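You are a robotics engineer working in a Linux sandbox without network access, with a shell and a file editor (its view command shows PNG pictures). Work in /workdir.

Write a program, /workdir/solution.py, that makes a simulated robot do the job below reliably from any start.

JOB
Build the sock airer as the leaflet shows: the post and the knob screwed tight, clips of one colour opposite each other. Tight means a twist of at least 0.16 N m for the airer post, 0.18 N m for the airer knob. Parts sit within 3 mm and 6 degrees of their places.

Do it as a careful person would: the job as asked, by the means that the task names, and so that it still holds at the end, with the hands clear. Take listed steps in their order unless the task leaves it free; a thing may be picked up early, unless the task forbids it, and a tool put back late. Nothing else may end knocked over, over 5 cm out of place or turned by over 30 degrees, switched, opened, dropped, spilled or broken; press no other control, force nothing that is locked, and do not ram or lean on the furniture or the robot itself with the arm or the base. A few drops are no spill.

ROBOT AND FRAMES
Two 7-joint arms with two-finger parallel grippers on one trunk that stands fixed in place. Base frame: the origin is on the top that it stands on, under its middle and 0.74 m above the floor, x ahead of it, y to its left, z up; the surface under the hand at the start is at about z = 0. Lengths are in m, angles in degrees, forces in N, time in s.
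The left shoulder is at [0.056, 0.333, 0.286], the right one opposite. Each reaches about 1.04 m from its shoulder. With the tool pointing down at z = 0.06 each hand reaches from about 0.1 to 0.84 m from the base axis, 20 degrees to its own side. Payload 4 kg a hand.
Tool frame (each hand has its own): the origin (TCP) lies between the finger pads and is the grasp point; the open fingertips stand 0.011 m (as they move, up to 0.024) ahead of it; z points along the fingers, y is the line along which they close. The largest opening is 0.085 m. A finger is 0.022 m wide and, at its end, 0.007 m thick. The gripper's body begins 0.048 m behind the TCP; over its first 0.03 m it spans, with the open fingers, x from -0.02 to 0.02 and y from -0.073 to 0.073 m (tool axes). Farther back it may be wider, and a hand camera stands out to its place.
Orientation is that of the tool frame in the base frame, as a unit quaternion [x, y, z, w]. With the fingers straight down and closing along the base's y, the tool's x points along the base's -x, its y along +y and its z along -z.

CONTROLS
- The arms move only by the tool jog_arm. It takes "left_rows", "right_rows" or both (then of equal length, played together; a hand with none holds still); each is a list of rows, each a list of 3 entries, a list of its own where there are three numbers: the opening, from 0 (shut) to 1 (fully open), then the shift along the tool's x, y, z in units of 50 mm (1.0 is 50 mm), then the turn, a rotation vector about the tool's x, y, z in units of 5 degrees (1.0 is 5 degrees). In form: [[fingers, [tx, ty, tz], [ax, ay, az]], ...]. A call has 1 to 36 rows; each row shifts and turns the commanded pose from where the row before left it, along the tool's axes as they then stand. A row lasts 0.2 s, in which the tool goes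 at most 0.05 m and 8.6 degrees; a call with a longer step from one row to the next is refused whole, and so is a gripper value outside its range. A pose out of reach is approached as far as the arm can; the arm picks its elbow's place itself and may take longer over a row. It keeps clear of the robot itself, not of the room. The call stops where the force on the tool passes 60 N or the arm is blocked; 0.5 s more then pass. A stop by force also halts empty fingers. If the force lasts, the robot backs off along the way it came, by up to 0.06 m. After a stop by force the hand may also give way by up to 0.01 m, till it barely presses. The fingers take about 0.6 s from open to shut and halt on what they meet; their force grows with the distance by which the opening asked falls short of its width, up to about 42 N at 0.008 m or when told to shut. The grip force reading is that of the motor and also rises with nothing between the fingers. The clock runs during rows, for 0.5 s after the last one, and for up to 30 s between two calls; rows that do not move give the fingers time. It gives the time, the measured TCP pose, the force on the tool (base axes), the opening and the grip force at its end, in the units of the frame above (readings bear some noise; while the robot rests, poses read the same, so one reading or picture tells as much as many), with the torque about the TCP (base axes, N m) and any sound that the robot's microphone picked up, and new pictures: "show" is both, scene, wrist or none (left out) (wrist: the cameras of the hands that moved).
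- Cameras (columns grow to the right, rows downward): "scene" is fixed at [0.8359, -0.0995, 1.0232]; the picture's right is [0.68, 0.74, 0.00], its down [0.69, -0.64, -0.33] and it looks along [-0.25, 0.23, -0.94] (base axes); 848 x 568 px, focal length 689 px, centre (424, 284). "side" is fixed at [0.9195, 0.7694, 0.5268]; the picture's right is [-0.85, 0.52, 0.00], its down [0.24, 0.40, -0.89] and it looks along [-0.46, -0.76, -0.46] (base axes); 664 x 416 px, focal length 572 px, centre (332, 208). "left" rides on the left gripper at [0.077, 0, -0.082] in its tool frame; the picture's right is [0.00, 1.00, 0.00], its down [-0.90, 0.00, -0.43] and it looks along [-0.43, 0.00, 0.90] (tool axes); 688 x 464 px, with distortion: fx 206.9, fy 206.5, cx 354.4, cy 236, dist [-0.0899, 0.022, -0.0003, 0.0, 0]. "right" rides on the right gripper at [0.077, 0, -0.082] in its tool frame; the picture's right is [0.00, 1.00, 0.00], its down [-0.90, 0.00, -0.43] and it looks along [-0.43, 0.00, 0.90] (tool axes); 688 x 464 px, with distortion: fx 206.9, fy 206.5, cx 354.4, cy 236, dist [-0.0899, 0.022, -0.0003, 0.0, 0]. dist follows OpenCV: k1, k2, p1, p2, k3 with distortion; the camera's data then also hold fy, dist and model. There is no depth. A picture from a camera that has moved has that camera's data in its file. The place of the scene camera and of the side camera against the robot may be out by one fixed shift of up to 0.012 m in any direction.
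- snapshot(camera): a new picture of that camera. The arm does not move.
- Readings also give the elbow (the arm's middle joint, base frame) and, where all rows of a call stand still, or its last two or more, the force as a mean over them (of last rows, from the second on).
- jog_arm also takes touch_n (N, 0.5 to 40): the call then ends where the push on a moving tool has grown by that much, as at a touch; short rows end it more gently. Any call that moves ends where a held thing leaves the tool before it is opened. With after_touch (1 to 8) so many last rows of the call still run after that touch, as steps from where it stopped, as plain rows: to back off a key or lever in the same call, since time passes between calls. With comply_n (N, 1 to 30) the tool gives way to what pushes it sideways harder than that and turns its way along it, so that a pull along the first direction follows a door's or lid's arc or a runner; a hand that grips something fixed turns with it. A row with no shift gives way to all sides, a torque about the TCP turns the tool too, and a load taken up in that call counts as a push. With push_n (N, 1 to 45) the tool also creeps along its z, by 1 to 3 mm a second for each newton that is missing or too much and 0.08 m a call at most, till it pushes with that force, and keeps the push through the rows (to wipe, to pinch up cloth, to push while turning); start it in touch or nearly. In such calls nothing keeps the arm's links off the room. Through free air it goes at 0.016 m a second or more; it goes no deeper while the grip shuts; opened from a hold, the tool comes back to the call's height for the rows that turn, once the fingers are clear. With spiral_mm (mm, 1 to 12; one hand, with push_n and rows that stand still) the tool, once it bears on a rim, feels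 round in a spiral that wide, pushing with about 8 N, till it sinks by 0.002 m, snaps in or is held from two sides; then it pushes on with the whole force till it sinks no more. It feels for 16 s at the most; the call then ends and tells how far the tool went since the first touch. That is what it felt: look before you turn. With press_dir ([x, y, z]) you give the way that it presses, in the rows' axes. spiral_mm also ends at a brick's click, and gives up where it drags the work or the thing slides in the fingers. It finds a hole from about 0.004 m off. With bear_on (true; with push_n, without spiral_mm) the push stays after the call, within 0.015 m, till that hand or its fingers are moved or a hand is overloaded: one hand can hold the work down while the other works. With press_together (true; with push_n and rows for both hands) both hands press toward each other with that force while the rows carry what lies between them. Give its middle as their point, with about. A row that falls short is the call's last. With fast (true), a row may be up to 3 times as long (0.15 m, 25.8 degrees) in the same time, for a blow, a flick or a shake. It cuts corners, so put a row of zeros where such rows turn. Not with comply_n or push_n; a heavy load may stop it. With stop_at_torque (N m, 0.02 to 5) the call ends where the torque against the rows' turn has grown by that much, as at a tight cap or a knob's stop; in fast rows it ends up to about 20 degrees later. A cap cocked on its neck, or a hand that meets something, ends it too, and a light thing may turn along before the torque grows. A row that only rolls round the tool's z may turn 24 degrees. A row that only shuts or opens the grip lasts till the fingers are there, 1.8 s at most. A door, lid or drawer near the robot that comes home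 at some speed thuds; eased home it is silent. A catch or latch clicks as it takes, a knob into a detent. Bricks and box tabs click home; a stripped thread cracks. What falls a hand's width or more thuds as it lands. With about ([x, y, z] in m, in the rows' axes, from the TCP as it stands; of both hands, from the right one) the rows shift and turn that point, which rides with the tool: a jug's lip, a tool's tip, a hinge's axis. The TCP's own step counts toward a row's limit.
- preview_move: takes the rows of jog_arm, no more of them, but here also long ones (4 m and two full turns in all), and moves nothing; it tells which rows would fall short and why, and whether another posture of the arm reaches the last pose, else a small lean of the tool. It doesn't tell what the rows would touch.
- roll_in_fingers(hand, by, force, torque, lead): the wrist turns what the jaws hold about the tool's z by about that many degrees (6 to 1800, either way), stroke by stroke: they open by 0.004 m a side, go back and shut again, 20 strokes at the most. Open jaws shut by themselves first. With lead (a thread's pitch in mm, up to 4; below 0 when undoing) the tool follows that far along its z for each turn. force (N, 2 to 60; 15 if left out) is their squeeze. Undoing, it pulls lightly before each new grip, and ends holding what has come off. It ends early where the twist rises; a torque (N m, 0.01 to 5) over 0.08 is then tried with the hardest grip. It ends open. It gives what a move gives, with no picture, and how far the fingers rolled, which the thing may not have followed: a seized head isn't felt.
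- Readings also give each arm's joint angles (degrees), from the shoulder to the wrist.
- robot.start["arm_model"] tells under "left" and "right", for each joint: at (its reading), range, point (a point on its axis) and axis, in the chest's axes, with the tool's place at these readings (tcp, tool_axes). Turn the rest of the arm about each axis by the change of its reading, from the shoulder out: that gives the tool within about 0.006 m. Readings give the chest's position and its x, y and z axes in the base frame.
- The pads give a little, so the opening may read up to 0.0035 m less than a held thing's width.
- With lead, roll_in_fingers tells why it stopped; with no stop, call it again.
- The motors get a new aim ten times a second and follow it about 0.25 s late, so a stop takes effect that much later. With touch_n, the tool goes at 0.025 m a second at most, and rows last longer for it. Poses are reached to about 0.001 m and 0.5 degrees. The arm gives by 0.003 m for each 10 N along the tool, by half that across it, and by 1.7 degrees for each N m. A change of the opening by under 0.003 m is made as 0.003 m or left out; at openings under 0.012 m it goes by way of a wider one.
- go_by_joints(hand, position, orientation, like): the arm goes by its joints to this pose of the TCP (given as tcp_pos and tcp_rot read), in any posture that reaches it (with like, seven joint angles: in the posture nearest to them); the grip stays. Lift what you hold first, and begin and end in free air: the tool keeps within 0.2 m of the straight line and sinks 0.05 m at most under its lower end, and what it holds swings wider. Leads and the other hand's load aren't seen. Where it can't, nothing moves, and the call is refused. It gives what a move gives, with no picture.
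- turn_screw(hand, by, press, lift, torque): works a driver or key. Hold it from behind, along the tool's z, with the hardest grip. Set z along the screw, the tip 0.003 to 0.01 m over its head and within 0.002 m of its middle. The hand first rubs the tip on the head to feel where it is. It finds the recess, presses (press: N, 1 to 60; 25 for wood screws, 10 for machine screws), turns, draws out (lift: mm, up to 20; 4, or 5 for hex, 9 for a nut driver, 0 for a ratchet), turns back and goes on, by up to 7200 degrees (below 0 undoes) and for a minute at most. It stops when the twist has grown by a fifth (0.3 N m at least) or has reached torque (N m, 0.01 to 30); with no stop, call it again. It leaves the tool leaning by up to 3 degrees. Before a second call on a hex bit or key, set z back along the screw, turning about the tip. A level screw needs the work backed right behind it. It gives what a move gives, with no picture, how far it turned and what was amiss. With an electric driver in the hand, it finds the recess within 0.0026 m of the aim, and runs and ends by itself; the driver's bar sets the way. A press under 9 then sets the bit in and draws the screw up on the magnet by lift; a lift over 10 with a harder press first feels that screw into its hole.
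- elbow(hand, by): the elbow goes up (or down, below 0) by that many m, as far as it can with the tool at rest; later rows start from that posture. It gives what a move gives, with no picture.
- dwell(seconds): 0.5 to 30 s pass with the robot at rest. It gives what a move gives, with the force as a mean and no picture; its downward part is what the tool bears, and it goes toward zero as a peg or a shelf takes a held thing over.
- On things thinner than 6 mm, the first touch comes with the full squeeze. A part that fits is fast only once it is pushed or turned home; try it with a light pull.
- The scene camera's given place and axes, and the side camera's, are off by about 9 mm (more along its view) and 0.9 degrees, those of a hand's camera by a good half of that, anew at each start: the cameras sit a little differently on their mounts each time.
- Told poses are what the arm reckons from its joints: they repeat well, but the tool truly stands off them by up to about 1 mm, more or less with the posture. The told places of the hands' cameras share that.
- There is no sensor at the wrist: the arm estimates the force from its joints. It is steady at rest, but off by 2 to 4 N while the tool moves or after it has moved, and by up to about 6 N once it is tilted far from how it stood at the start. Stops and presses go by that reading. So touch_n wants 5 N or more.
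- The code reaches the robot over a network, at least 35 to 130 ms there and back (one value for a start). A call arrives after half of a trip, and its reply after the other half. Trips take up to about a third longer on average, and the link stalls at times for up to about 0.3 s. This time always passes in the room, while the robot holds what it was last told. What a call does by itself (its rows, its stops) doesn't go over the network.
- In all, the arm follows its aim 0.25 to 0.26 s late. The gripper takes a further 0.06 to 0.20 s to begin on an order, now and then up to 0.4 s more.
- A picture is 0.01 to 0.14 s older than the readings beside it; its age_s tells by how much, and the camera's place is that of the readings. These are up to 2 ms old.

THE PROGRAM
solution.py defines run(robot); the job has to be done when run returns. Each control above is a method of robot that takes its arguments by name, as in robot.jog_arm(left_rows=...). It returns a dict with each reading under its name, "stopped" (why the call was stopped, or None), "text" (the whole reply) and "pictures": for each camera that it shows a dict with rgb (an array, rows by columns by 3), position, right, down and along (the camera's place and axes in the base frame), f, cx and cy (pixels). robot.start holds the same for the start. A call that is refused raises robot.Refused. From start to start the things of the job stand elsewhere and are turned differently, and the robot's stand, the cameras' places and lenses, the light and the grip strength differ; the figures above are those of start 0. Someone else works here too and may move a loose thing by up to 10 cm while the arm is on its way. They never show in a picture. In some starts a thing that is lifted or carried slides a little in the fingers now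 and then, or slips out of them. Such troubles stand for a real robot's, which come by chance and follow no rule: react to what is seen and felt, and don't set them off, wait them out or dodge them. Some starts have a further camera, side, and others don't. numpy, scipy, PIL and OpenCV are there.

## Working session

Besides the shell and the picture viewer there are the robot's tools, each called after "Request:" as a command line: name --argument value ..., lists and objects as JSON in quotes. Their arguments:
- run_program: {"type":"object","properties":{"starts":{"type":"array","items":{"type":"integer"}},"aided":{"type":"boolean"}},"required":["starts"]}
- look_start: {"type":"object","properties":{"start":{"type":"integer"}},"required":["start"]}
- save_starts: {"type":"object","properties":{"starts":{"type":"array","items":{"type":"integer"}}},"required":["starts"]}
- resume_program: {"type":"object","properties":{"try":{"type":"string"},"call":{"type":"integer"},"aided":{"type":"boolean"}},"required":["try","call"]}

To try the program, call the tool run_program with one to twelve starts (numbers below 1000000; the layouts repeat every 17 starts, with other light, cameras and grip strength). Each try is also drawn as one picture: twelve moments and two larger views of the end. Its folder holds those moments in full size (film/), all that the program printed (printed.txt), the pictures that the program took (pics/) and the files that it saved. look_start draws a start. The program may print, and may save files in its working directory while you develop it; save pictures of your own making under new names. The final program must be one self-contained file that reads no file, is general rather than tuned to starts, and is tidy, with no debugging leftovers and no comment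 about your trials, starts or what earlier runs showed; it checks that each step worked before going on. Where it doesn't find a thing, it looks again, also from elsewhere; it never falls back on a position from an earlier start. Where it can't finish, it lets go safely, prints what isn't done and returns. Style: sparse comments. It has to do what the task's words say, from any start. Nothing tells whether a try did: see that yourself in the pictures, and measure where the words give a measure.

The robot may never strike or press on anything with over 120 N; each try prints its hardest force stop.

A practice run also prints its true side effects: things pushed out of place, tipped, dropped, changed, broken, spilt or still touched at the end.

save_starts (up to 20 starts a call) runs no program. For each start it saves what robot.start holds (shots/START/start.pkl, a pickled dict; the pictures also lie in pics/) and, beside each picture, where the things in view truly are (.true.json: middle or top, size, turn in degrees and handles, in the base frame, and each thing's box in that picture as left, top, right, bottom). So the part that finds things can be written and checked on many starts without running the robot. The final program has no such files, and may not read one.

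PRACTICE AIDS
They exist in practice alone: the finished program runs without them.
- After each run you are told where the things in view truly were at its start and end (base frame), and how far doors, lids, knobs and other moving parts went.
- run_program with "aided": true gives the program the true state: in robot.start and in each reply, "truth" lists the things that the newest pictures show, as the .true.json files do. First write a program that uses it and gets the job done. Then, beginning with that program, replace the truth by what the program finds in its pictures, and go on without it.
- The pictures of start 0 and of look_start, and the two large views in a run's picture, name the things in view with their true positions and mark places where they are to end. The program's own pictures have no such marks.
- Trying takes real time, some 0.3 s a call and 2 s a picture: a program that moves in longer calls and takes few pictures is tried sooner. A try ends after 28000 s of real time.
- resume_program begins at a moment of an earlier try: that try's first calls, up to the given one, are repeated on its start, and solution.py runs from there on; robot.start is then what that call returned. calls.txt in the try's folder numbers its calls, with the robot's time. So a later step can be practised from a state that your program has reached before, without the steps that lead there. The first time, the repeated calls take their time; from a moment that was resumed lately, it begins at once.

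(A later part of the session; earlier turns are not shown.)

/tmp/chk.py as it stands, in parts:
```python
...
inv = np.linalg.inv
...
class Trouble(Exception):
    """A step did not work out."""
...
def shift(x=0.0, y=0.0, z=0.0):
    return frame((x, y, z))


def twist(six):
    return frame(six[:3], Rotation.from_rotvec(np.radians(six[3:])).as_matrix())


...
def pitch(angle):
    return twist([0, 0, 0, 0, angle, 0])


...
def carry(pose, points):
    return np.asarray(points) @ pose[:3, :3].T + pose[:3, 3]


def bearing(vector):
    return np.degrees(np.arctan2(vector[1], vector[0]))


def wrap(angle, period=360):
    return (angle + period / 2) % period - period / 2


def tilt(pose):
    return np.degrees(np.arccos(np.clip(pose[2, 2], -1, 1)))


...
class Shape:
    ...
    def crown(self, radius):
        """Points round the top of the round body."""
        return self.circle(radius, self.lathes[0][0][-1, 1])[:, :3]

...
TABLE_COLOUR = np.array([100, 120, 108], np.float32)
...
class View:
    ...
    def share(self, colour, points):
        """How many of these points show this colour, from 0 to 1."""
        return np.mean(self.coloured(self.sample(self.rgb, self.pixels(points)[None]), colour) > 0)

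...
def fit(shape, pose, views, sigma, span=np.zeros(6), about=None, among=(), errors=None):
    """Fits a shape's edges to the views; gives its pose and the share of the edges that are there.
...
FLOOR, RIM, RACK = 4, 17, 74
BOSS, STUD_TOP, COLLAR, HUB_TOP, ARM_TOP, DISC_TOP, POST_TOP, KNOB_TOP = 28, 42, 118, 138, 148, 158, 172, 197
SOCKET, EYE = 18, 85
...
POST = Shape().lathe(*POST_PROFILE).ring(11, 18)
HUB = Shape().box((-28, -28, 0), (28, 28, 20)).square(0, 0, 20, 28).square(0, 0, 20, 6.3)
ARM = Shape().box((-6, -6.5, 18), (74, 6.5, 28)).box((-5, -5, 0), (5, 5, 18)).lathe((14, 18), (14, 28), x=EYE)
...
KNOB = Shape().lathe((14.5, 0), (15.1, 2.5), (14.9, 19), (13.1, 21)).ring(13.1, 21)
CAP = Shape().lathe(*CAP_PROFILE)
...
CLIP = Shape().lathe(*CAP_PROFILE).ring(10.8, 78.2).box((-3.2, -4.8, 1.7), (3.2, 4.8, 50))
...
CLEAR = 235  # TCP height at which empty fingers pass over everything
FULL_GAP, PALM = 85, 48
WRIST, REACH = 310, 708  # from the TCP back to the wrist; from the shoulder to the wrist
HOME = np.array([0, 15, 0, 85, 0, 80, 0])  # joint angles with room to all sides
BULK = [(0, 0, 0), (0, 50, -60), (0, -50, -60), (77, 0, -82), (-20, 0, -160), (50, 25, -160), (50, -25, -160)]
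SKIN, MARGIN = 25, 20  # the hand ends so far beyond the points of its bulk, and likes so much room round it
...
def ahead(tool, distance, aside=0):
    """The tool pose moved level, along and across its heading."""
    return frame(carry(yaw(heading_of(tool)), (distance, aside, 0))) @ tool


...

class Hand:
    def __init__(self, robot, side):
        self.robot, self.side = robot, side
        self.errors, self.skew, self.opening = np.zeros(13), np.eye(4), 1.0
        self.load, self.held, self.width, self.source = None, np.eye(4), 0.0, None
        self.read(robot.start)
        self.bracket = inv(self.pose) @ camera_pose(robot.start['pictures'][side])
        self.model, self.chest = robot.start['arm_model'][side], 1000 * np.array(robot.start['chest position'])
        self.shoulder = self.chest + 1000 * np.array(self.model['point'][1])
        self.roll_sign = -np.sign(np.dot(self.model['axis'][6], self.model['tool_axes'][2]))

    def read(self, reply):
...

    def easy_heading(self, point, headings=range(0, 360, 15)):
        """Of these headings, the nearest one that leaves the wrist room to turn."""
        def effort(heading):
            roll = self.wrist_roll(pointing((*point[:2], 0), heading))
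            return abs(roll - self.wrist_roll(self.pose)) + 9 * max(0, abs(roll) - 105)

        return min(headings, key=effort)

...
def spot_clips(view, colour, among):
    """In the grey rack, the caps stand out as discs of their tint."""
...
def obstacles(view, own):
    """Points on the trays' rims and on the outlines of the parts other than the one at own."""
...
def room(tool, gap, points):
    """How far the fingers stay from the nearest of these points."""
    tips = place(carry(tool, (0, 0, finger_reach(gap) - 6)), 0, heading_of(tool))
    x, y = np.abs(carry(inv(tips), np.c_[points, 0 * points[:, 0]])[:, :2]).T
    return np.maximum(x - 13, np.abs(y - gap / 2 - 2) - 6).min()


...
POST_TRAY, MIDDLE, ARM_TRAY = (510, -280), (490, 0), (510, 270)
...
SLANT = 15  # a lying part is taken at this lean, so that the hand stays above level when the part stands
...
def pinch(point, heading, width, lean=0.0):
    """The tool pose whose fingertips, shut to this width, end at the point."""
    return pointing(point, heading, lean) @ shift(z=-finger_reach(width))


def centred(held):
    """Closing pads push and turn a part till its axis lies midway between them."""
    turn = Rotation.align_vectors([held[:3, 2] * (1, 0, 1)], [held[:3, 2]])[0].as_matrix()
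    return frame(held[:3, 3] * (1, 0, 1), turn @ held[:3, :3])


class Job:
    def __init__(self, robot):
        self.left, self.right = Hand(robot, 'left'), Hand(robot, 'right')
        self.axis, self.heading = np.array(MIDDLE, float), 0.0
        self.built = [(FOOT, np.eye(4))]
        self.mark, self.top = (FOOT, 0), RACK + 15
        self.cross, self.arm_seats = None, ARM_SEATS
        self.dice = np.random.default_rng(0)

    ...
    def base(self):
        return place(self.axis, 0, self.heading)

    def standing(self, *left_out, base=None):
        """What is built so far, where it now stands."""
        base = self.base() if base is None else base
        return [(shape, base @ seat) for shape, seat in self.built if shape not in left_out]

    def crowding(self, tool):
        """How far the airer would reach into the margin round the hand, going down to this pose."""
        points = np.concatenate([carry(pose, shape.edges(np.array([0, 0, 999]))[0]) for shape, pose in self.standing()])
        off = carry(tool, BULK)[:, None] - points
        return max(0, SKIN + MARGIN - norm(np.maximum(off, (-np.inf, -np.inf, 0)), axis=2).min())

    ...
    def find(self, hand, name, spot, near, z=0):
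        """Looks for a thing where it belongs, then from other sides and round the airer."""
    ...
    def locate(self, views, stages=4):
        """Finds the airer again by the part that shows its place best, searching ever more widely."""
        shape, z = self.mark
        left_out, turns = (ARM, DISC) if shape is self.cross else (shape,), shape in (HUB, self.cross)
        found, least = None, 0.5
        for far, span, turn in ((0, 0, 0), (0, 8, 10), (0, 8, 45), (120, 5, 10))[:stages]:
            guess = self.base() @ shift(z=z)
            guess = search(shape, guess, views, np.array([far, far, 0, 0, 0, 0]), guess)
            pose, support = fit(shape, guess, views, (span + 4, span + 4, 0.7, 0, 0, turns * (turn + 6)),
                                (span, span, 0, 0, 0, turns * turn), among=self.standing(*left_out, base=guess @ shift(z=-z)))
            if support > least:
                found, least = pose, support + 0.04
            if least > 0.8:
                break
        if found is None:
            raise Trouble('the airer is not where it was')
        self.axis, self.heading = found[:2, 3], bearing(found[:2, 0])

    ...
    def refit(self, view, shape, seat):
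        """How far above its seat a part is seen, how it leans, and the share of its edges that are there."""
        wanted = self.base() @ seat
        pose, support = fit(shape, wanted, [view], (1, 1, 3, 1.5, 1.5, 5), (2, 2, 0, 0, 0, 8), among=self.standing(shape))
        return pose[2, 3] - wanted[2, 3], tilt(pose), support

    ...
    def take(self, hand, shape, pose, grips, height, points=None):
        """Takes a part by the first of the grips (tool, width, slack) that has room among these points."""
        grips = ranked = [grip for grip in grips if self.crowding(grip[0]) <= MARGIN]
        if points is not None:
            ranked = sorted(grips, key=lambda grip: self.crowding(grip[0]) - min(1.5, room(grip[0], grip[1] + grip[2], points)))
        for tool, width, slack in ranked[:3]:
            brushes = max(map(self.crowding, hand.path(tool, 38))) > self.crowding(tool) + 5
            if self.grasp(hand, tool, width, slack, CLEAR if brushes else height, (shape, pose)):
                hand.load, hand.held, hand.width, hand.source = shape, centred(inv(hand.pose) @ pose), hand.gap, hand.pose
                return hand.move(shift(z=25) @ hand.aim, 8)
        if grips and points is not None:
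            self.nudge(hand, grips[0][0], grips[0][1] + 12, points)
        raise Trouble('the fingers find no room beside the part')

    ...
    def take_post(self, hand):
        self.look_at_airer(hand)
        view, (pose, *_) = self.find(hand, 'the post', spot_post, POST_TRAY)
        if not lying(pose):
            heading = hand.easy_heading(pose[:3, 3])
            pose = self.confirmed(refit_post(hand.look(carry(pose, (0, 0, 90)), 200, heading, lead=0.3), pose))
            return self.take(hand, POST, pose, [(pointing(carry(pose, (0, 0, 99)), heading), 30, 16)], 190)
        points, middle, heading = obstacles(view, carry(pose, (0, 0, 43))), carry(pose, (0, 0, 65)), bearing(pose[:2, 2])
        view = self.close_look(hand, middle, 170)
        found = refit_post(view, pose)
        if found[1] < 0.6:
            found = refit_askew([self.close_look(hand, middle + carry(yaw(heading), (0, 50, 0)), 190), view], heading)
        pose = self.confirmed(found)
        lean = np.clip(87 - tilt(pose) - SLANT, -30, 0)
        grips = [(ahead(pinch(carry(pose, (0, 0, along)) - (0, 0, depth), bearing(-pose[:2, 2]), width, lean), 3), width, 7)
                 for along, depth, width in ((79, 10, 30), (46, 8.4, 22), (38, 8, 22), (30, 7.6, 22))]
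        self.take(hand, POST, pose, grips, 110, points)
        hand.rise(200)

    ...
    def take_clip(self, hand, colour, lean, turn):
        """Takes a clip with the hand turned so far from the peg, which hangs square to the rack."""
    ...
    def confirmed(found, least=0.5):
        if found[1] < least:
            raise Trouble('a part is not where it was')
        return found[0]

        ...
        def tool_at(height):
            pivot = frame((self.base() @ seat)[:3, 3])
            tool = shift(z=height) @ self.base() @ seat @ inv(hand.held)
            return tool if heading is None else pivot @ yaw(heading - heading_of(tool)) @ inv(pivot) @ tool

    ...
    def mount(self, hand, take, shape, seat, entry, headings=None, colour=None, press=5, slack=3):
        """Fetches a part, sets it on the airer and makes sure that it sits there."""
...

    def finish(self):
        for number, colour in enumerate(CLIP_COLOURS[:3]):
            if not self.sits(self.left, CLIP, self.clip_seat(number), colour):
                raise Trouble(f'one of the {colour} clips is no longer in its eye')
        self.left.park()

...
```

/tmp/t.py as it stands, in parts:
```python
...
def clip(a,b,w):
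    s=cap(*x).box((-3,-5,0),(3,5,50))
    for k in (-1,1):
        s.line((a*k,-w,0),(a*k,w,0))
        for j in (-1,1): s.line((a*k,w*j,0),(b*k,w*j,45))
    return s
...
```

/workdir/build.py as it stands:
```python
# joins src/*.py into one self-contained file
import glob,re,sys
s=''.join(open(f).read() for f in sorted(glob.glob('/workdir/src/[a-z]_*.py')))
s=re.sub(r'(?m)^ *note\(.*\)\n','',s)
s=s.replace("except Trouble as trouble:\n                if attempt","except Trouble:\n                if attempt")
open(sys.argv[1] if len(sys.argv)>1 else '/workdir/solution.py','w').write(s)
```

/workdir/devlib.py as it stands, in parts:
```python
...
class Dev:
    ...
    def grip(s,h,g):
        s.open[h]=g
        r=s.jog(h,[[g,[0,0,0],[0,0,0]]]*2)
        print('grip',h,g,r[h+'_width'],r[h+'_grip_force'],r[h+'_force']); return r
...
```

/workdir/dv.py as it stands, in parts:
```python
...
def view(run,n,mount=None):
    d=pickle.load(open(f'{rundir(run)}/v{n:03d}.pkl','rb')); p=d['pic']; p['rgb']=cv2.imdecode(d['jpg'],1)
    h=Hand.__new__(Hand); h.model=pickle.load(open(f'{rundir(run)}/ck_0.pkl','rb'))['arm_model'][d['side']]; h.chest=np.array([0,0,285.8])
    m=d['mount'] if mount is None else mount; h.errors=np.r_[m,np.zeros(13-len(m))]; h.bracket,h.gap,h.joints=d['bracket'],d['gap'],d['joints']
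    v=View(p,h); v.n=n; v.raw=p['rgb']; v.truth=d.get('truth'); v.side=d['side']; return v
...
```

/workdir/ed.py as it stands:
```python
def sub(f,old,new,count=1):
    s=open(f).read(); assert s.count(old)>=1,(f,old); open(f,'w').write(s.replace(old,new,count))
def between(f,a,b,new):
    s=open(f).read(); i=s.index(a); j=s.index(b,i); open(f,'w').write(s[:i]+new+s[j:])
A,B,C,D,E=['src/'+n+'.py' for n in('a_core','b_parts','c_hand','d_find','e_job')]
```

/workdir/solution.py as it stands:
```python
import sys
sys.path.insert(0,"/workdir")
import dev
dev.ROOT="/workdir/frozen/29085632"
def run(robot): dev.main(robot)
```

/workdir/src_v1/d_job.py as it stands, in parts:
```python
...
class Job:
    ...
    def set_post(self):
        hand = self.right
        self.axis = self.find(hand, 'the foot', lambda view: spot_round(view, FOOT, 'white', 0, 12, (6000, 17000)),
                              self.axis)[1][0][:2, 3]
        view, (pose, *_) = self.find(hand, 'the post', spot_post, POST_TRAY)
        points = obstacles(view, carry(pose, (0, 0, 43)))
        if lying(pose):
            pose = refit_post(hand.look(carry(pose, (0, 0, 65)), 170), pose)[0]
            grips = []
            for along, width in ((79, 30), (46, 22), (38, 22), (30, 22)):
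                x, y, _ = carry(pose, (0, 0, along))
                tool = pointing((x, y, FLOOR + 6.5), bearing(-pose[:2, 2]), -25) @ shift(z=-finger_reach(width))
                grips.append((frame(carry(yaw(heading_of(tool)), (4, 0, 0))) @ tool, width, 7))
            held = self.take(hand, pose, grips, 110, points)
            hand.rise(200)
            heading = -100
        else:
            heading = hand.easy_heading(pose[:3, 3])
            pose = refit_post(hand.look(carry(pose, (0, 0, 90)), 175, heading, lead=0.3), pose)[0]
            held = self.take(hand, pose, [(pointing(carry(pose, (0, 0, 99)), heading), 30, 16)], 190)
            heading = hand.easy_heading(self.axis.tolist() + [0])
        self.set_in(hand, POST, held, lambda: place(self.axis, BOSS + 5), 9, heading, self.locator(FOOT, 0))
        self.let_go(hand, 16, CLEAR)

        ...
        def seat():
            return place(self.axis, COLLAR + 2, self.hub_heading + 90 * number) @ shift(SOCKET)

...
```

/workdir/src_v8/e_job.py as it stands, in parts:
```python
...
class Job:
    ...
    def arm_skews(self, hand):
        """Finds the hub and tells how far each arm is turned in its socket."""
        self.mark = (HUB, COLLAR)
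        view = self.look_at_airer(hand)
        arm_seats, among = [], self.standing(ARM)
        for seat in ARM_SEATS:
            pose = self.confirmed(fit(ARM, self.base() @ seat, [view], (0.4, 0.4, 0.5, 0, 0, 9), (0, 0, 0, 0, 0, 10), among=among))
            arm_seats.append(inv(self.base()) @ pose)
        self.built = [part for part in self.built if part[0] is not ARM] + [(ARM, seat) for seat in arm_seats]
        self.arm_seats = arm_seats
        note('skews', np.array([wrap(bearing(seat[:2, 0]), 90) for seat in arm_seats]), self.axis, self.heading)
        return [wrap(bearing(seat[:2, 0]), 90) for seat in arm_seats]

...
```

```bash
cd /workdir && python3 - <<'E'
from ed import *
sub(E,'''    def finish(self):
''','''    def finish(self):
        if np.abs(skews_of(self.arm_seats)).max() > 3.7:
            raise Trouble('an arm has turned in its socket')
''')
sub(E,'''        note('skews', np.array([wrap(bearing(seat[:2, 0]), 90) for seat in arm_seats]), self.axis, self.heading)
        return [wrap(bearing(seat[:2, 0]), 90) for seat in arm_seats]''','''        note('skews', skews_of(arm_seats), self.axis, self.heading)
        return skews_of(arm_seats)''')
sub(E,'''class Job:''','''def skews_of(arm_seats):
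    return np.array([wrap(bearing(seat[:2, 0]), 90) for seat in arm_seats])


class Job:''')
E
python3 build.py /tmp/chk.py; awk 'length>120{print FILENAME":"FNR": "length": "$0}' src/*.py | cut -c1-190; python3 - <<'E'
import re,ast,collections
s=open('/tmp/chk.py').read(); t=ast.parse(s)
c=collections.Counter(re.findall(r'[A-Za-z_]\w*',s))
print([k for k,n in c.items() if n==1 and any(isinstance(x,(ast.FunctionDef,)) and x.name==k or isinstance(x,ast.Name) and x.id==k and isinstance(x.ctx,ast.Store) or isinstance(x,ast.arg) and x.arg==k or isinstance(x,ast.Attribute) and x.attr==k and isinstance(x.ctx,ast.Store) for x in ast.walk(t))])
for f in ast.walk(t):
    if isinstance(f,ast.FunctionDef):
        st={x.id for x in ast.walk(f) if isinstance(x,ast.Name) and isinstance(x.ctx,ast.Store)}|{a.arg for a in f.args.args}
        ld={x.id for x in ast.walk(f) if isinstance(x,ast.Name) and isinstance(x.ctx,ast.Load)}
        if st-ld-{'_','self'}: print(f.name,st-ld)
E
```

```text
src/a_core.py:214: 122:             self.rgb *= TABLE_COLOUR / np.median(lit[np.abs(green - np.sort(green)[int(0.85 * len(lit))]) < 0.07], axis=0)
src/a_core.py:225: 123:         self.pose = self.tool_at(self.joints + errors[6:]) @ inv(self.tool_at(self.joints)) @ self.told @ twist(errors[:6])
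src/a_core.py:385: 121:             trust = 500 * len(traced) / len(miss) * weights ** 2 / (1 + (4 * (miss + step @ slopes) / reach) ** 2) ** 1.5
src/d_find.py:73: 131:             found.append(fit(POST, about @ pitch(90 - slope) @ shift(z=-43), views, (9, 9, 9, 0, 9, 9), (9, 4, 7, 0, 8, 8), about))
src/d_find.py:139: 125:             and view.share(colour, carry(pose, CAP.crown(6))) > 0.7 and view.share('grey', carry(pose, CAP.crown(19))) > 0.3]
src/e_job.py:86: 126:                                 (span, span, 0, 0, 0, turns * turn), among=self.standing(*left_out, base=guess @ shift(z=-z)))
src/e_job.py:104: 122:         pose, support = fit(shape, wanted, [view], (1, 1, 3, 1.5, 1.5, 5), (2, 2, 0, 0, 0, 8), among=self.standing(shape))
src/e_job.py:188: 128:             ranked = sorted(grips, key=lambda grip: self.crowding(grip[0]) - min(1.5, room(grip[0], grip[1] + grip[2], points)))
src/e_job.py:192: 122:                 hand.load, hand.held, hand.width, hand.source = shape, centred(inv(hand.pose) @ pose), hand.gap, hand.pose
src/e_job.py:201: 121:         grips = [(pose @ pinch((0, 0, depth), heading - bearing(pose[:2, 0]), width), width, 10) for heading in headings]
src/e_job.py:211: 121:         points, middle, heading = obstacles(view, carry(pose, (0, 0, 43))), carry(pose, (0, 0, 65)), bearing(pose[:2, 2])
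src/e_job.py:218: 124:         grips = [(ahead(pinch(carry(pose, (0, 0, along)) - (0, 0, depth), bearing(-pose[:2, 2]), width, lean), 3), width, 7)
src/e_job.py:259: 130:         pose = self.find(hand, f'the {colour} clip', lambda view: spot_clips(view, colour, self.standing()), ARM_TRAY, RACK)[1][0]
src/e_job.py:313: 128:             note('depth', hand.pose[2, 3] - tool_at(0)[2, 3], hand.pose[:2, 3] - tool_at(0)[:2, 3], tilt(hand.pose @ hand.held))
src/e_job.py:407: 122:         self.mount(self.right, self.take_post, POST, shift(z=BOSS + 5), STUD_TOP - BOSS - 5, range(0, 360, 15), slack=1.8)
src/e_job.py:423: 124:         self.mount(self.right, self.take_hub, HUB, shift(z=COLLAR), POST_TOP - COLLAR, self.heading + np.arange(0, 360, 90))
src/e_job.py:435: 127:         self.mount(self.right, self.take_knob, KNOB, shift(z=DISC_TOP + 3), POST_TOP - DISC_TOP - 3, range(0, 360, 15), 'teal')
src/e_job.py:456: 131:             pose = self.confirmed(fit(ARM, self.base() @ seat, [view], (0.4, 0.4, 0.5, 0, 0, 9), (0, 0, 0, 0, 0, 10), among=among))
src/e_job.py:505: 128:         self.mount(hand, lambda hand: self.take_clip(hand, colour, lean, turn), CLIP, seat, 66, None, colour, press=-1, slack=7)
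['HUB_TOP']
```

```bash
cd /workdir && python3 - <<'E'
from ed import *
sub(B,"BOSS, STUD_TOP, COLLAR, HUB_TOP, ARM_TOP, DISC_TOP, POST_TOP, KNOB_TOP = 28, 42, 118, 138, 148, 158, 172, 197","BOSS, STUD_TOP, COLLAR, ARM_TOP, DISC_TOP, POST_TOP, KNOB_TOP = 28, 42, 118, 148, 158, 172, 197  # once built")
sub(A,"            self.rgb *= TABLE_COLOUR / np.median(lit[np.abs(green - np.sort(green)[int(0.85 * len(lit))]) < 0.07], axis=0)",
"""            table = lit[np.abs(green - np.sort(green)[int(0.85 * len(lit))]) < 0.07]
            self.rgb *= TABLE_COLOUR / np.median(table, axis=0)""")
sub(A,"        self.pose = self.tool_at(self.joints + errors[6:]) @ inv(self.tool_at(self.joints)) @ self.told @ twist(errors[:6])",
"""        arm = self.tool_at(self.joints + errors[6:]) @ inv(self.tool_at(self.joints))
        self.pose = arm @ self.told @ twist(errors[:6])""")
sub(A,"            trust = 500 * len(traced) / len(miss) * weights ** 2 / (1 + (4 * (miss + step @ slopes) / reach) ** 2) ** 1.5",
"""            stray = 4 * (miss + step @ slopes) / reach
            trust = 500 * len(traced) / len(miss) * weights ** 2 / (1 + stray ** 2) ** 1.5""")
sub(D,"            found.append(fit(POST, about @ pitch(90 - slope) @ shift(z=-43), views, (9, 9, 9, 0, 9, 9), (9, 4, 7, 0, 8, 8), about))",
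"""            guess = about @ pitch(90 - slope) @ shift(z=-43)
            found.append(fit(POST, guess, views, (9, 9, 9, 0, 9, 9), (9, 4, 7, 0, 8, 8), about))""")
sub(D,"            and view.share(colour, carry(pose, CAP.crown(6))) > 0.7 and view.share('grey', carry(pose, CAP.crown(19))) > 0.3]",
"""            and view.share(colour, carry(pose, CAP.crown(6))) > 0.7
            and view.share('grey', carry(pose, CAP.crown(19))) > 0.3]""")
sub(E,"""            pose, support = fit(shape, guess, views, (span + 4, span + 4, 0.7, 0, 0, turns * (turn + 6)),
                                (span, span, 0, 0, 0, turns * turn), among=self.standing(*left_out, base=guess @ shift(z=-z)))""",
"""            among = self.standing(*left_out, base=guess @ shift(z=-z))
            pose, support = fit(shape, guess, views, (span + 4, span + 4, 0.7, 0, 0, turns * (turn + 6)),
                                (span, span, 0, 0, 0, turns * turn), among=among)""")
sub(E,"""        wanted = self.base() @ seat
        pose, support = fit(shape, wanted, [view], (1, 1, 3, 1.5, 1.5, 5), (2, 2, 0, 0, 0, 8), among=self.standing(shape))""",
"""        wanted, among = self.base() @ seat, self.standing(shape)
        pose, support = fit(shape, wanted, [view], (1, 1, 3, 1.5, 1.5, 5), (2, 2, 0, 0, 0, 8), among=among)""")
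sub(E,"""        grips = ranked = [grip for grip in grips if self.crowding(grip[0]) <= MARGIN]
        if points is not None:
            ranked = sorted(grips, key=lambda grip: self.crowding(grip[0]) - min(1.5, room(grip[0], grip[1] + grip[2], points)))
        for tool, width, slack in ranked[:3]:""",
"""        def tightness(grip):
            tool, width, slack = grip
            return 0 if points is None else self.crowding(tool) - min(1.5, room(tool, width + slack, points))

        grips = [grip for grip in grips if self.crowding(grip[0]) <= MARGIN]
        for tool, width, slack in sorted(grips, key=tightness)[:3]:""")
sub(E,"                hand.load, hand.held, hand.width, hand.source = shape, centred(inv(hand.pose) @ pose), hand.gap, hand.pose",
"""                hand.load, hand.held = shape, centred(inv(hand.pose) @ pose)
                hand.width, hand.source = hand.gap, hand.pose""")
sub(E,"""        grips = [(pose @ pinch((0, 0, depth), heading - bearing(pose[:2, 0]), width), width, 10) for heading in headings]
        self.take(hand, shape, pose, grips, 80, points)""",
"""        turns = np.array(headings) - bearing(pose[:2, 0])
        grips = [(pose @ pinch((0, 0, depth), turn, width), width, 10) for turn in turns]
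        self.take(hand, shape, pose, grips, 80, points)""")
sub(E,"        points, middle, heading = obstacles(view, carry(pose, (0, 0, 43))), carry(pose, (0, 0, 65)), bearing(pose[:2, 2])",
"""        points = obstacles(view, carry(pose, (0, 0, 43)))
        middle, heading = carry(pose, (0, 0, 65)), bearing(pose[:2, 2])""")
sub(E,"""        lean = np.clip(87 - tilt(pose) - SLANT, -30, 0)
        grips = [(ahead(pinch(carry(pose, (0, 0, along)) - (0, 0, depth), bearing(-pose[:2, 2]), width, lean), 3), width, 7)""",
"""        heading, lean = bearing(-pose[:2, 2]), np.clip(87 - tilt(pose) - SLANT, -30, 0)
        grips = [(ahead(pinch(carry(pose, (0, 0, along)) - (0, 0, depth), heading, width, lean), 3), width, 7)""")
sub(E,"        pose = self.find(hand, f'the {colour} clip', lambda view: spot_clips(view, colour, self.standing()), ARM_TRAY, RACK)[1][0]",
"""        spot = partial(spot_clips, colour=colour, among=self.standing())
        _, (pose, *_) = self.find(hand, f'the {colour} clip', spot, ARM_TRAY, RACK)""")
sub(E,"        self.mount(self.right, self.take_post, POST, shift(z=BOSS + 5), STUD_TOP - BOSS - 5, range(0, 360, 15), slack=1.8)",
"""        z = BOSS + 5  # where its thread begins
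        self.mount(self.right, self.take_post, POST, shift(z=z), STUD_TOP - z, ANY_HEADING, slack=1.8)""")
sub(E,"        self.mount(self.right, self.take_hub, HUB, shift(z=COLLAR), POST_TOP - COLLAR, self.heading + np.arange(0, 360, 90))",
"""        self.mount(self.right, self.take_hub, HUB, shift(z=COLLAR), POST_TOP - COLLAR,
                   self.heading + np.arange(0, 360, 90))""")
sub(E,"        self.mount(self.right, self.take_knob, KNOB, shift(z=DISC_TOP + 3), POST_TOP - DISC_TOP - 3, range(0, 360, 15), 'teal')",
"""        z = DISC_TOP + 3  # where its thread begins
        self.mount(self.right, self.take_knob, KNOB, shift(z=z), POST_TOP - z, ANY_HEADING, 'teal')""")
sub(E,"""            pose = self.confirmed(fit(ARM, self.base() @ seat, [view], (0.4, 0.4, 0.5, 0, 0, 9), (0, 0, 0, 0, 0, 10), among=among))
            arm_seats.append(inv(self.base()) @ pose)""",
"""            found = fit(ARM, self.base() @ seat, [view], (0.4, 0.4, 0.5, 0, 0, 9), (0, 0, 0, 0, 0, 10), among=among)
            arm_seats.append(inv(self.base()) @ self.confirmed(found))""")
sub(E,"        self.mount(hand, lambda hand: self.take_clip(hand, colour, lean, turn), CLIP, seat, 66, None, colour, press=-1, slack=7)",
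"""        take = partial(self.take_clip, colour=colour, lean=lean, turn=turn)
        self.mount(hand, take, CLIP, seat, 66, colour=colour, press=-1, slack=7)""")
sub(E,"headings=range(0, 360, 15)","headings=ANY_HEADING")
sub(C,"headings=range(0, 360, 15)","headings=ANY_HEADING")
sub(C,"FULL_GAP, PALM = 85, 48\n","FULL_GAP, PALM = 85, 48\nANY_HEADING = range(0, 360, 15)\n")
sub(E,"class Job:\n","class Job:\n    \"\"\"Keeps track of the airer: its axis, the hub's heading, and the parts on it with their seats.\"\"\"\n\n")
sub(C,"class Hand:\n","class Hand:\n    \"\"\"One arm with its gripper and camera.\"\"\"\n\n")
E
python3 build.py /tmp/chk.py; awk 'length>120{print FNR": "length": "$0}' /tmp/chk.py | cut -c1-190; grep -n 'note\|range(0, 360, 15)' /tmp/chk.py; grep -n '#' /tmp/chk.py | grep -v -- '-----' | cut -c1-170; wc /tmp/chk.py; sed -n '/def persist/,$p' /tmp/chk.py
```

```text
438:ANY_HEADING = range(0, 360, 15)
179:COLOURS = {  # hue, saturation and value, once the table is balanced to TABLE_COLOUR
186:TINTS = {'orange': (1, 0, -1), 'blue': (-1, 0, 1)}  # what is left of the caps' colours even in glare
398:BOSS, STUD_TOP, COLLAR, ARM_TOP, DISC_TOP, POST_TOP, KNOB_TOP = 28, 42, 118, 148, 158, 172, 197  # once built
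414:RAIL = Shape()  # the stretch of the rack on both sides of a clip
436:CLEAR = 235  # TCP height at which empty fingers pass over everything
439:WRIST, REACH = 310, 708  # from the TCP back to the wrist; from the shoulder to the wrist
440:HOME = np.array([0, 15, 0, 85, 0, 80, 0])  # joint angles with room to all sides
442:SKIN, MARGIN = 25, 20  # the hand ends so far beyond the points of its bulk, and likes so much room round it
820:SLANT = 15  # a lying part is taken at this lean, so that the hand stays above level when the part stands
821:FIRM = 0.28  # N m, with a margin over what counts as tight
883:        if point[1] > 0:  # on this side the fingers have to stay above the rack
925:        for aside in (70, -70) if shape is POST else (0, 70):  # from straight above, the bare foot looks like the post
1120:        self.axis, heading = axis, self.heading  # the hub turns freely, so only the last view tells its heading
1167:        if short > slack or (hand.load is POST and short < -3.3):  # that deep, the post stands beside the stud
1201:            if press:  # aimed a little inward, since the arm yields outward under a push
1223:        z = BOSS + 5  # where its thread begins
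1253:        z = DISC_TOP + 3  # where its thread begins
 1380  7920 66079 /tmp/chk.py
    def persist(self, step):
        for attempt in range(ATTEMPTS):
            try:
                for hand in (self.left, self.right) if attempt else ():
                    hand.get_clear()
                return step()
            except Trouble:
                if attempt == ATTEMPTS - 1:
                    raise

    def give_up(self):
        for hand in (self.left, self.right):
            for action in (hand.get_clear, hand.put_back, hand.park):
                try:
                    action()
                except Trouble as trouble:
                    print(trouble)


def run(robot):
    job = Job(robot)
    steps = job.steps()
    for number, (_, step) in enumerate(steps):
        try:
            job.persist(step)
        except Trouble as trouble:
            job.give_up()
            print(f'Stopped, as {trouble}. Not done:', ', '.join(name for name, _ in steps[number:]))
            return
    print('The airer is built.')
```

```bash
cd /workdir && python3 build.py && python3 -m py_compile solution.py && cp solution.py solution_047.py && cp -r src src_v9
```

```text
(no output)
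```

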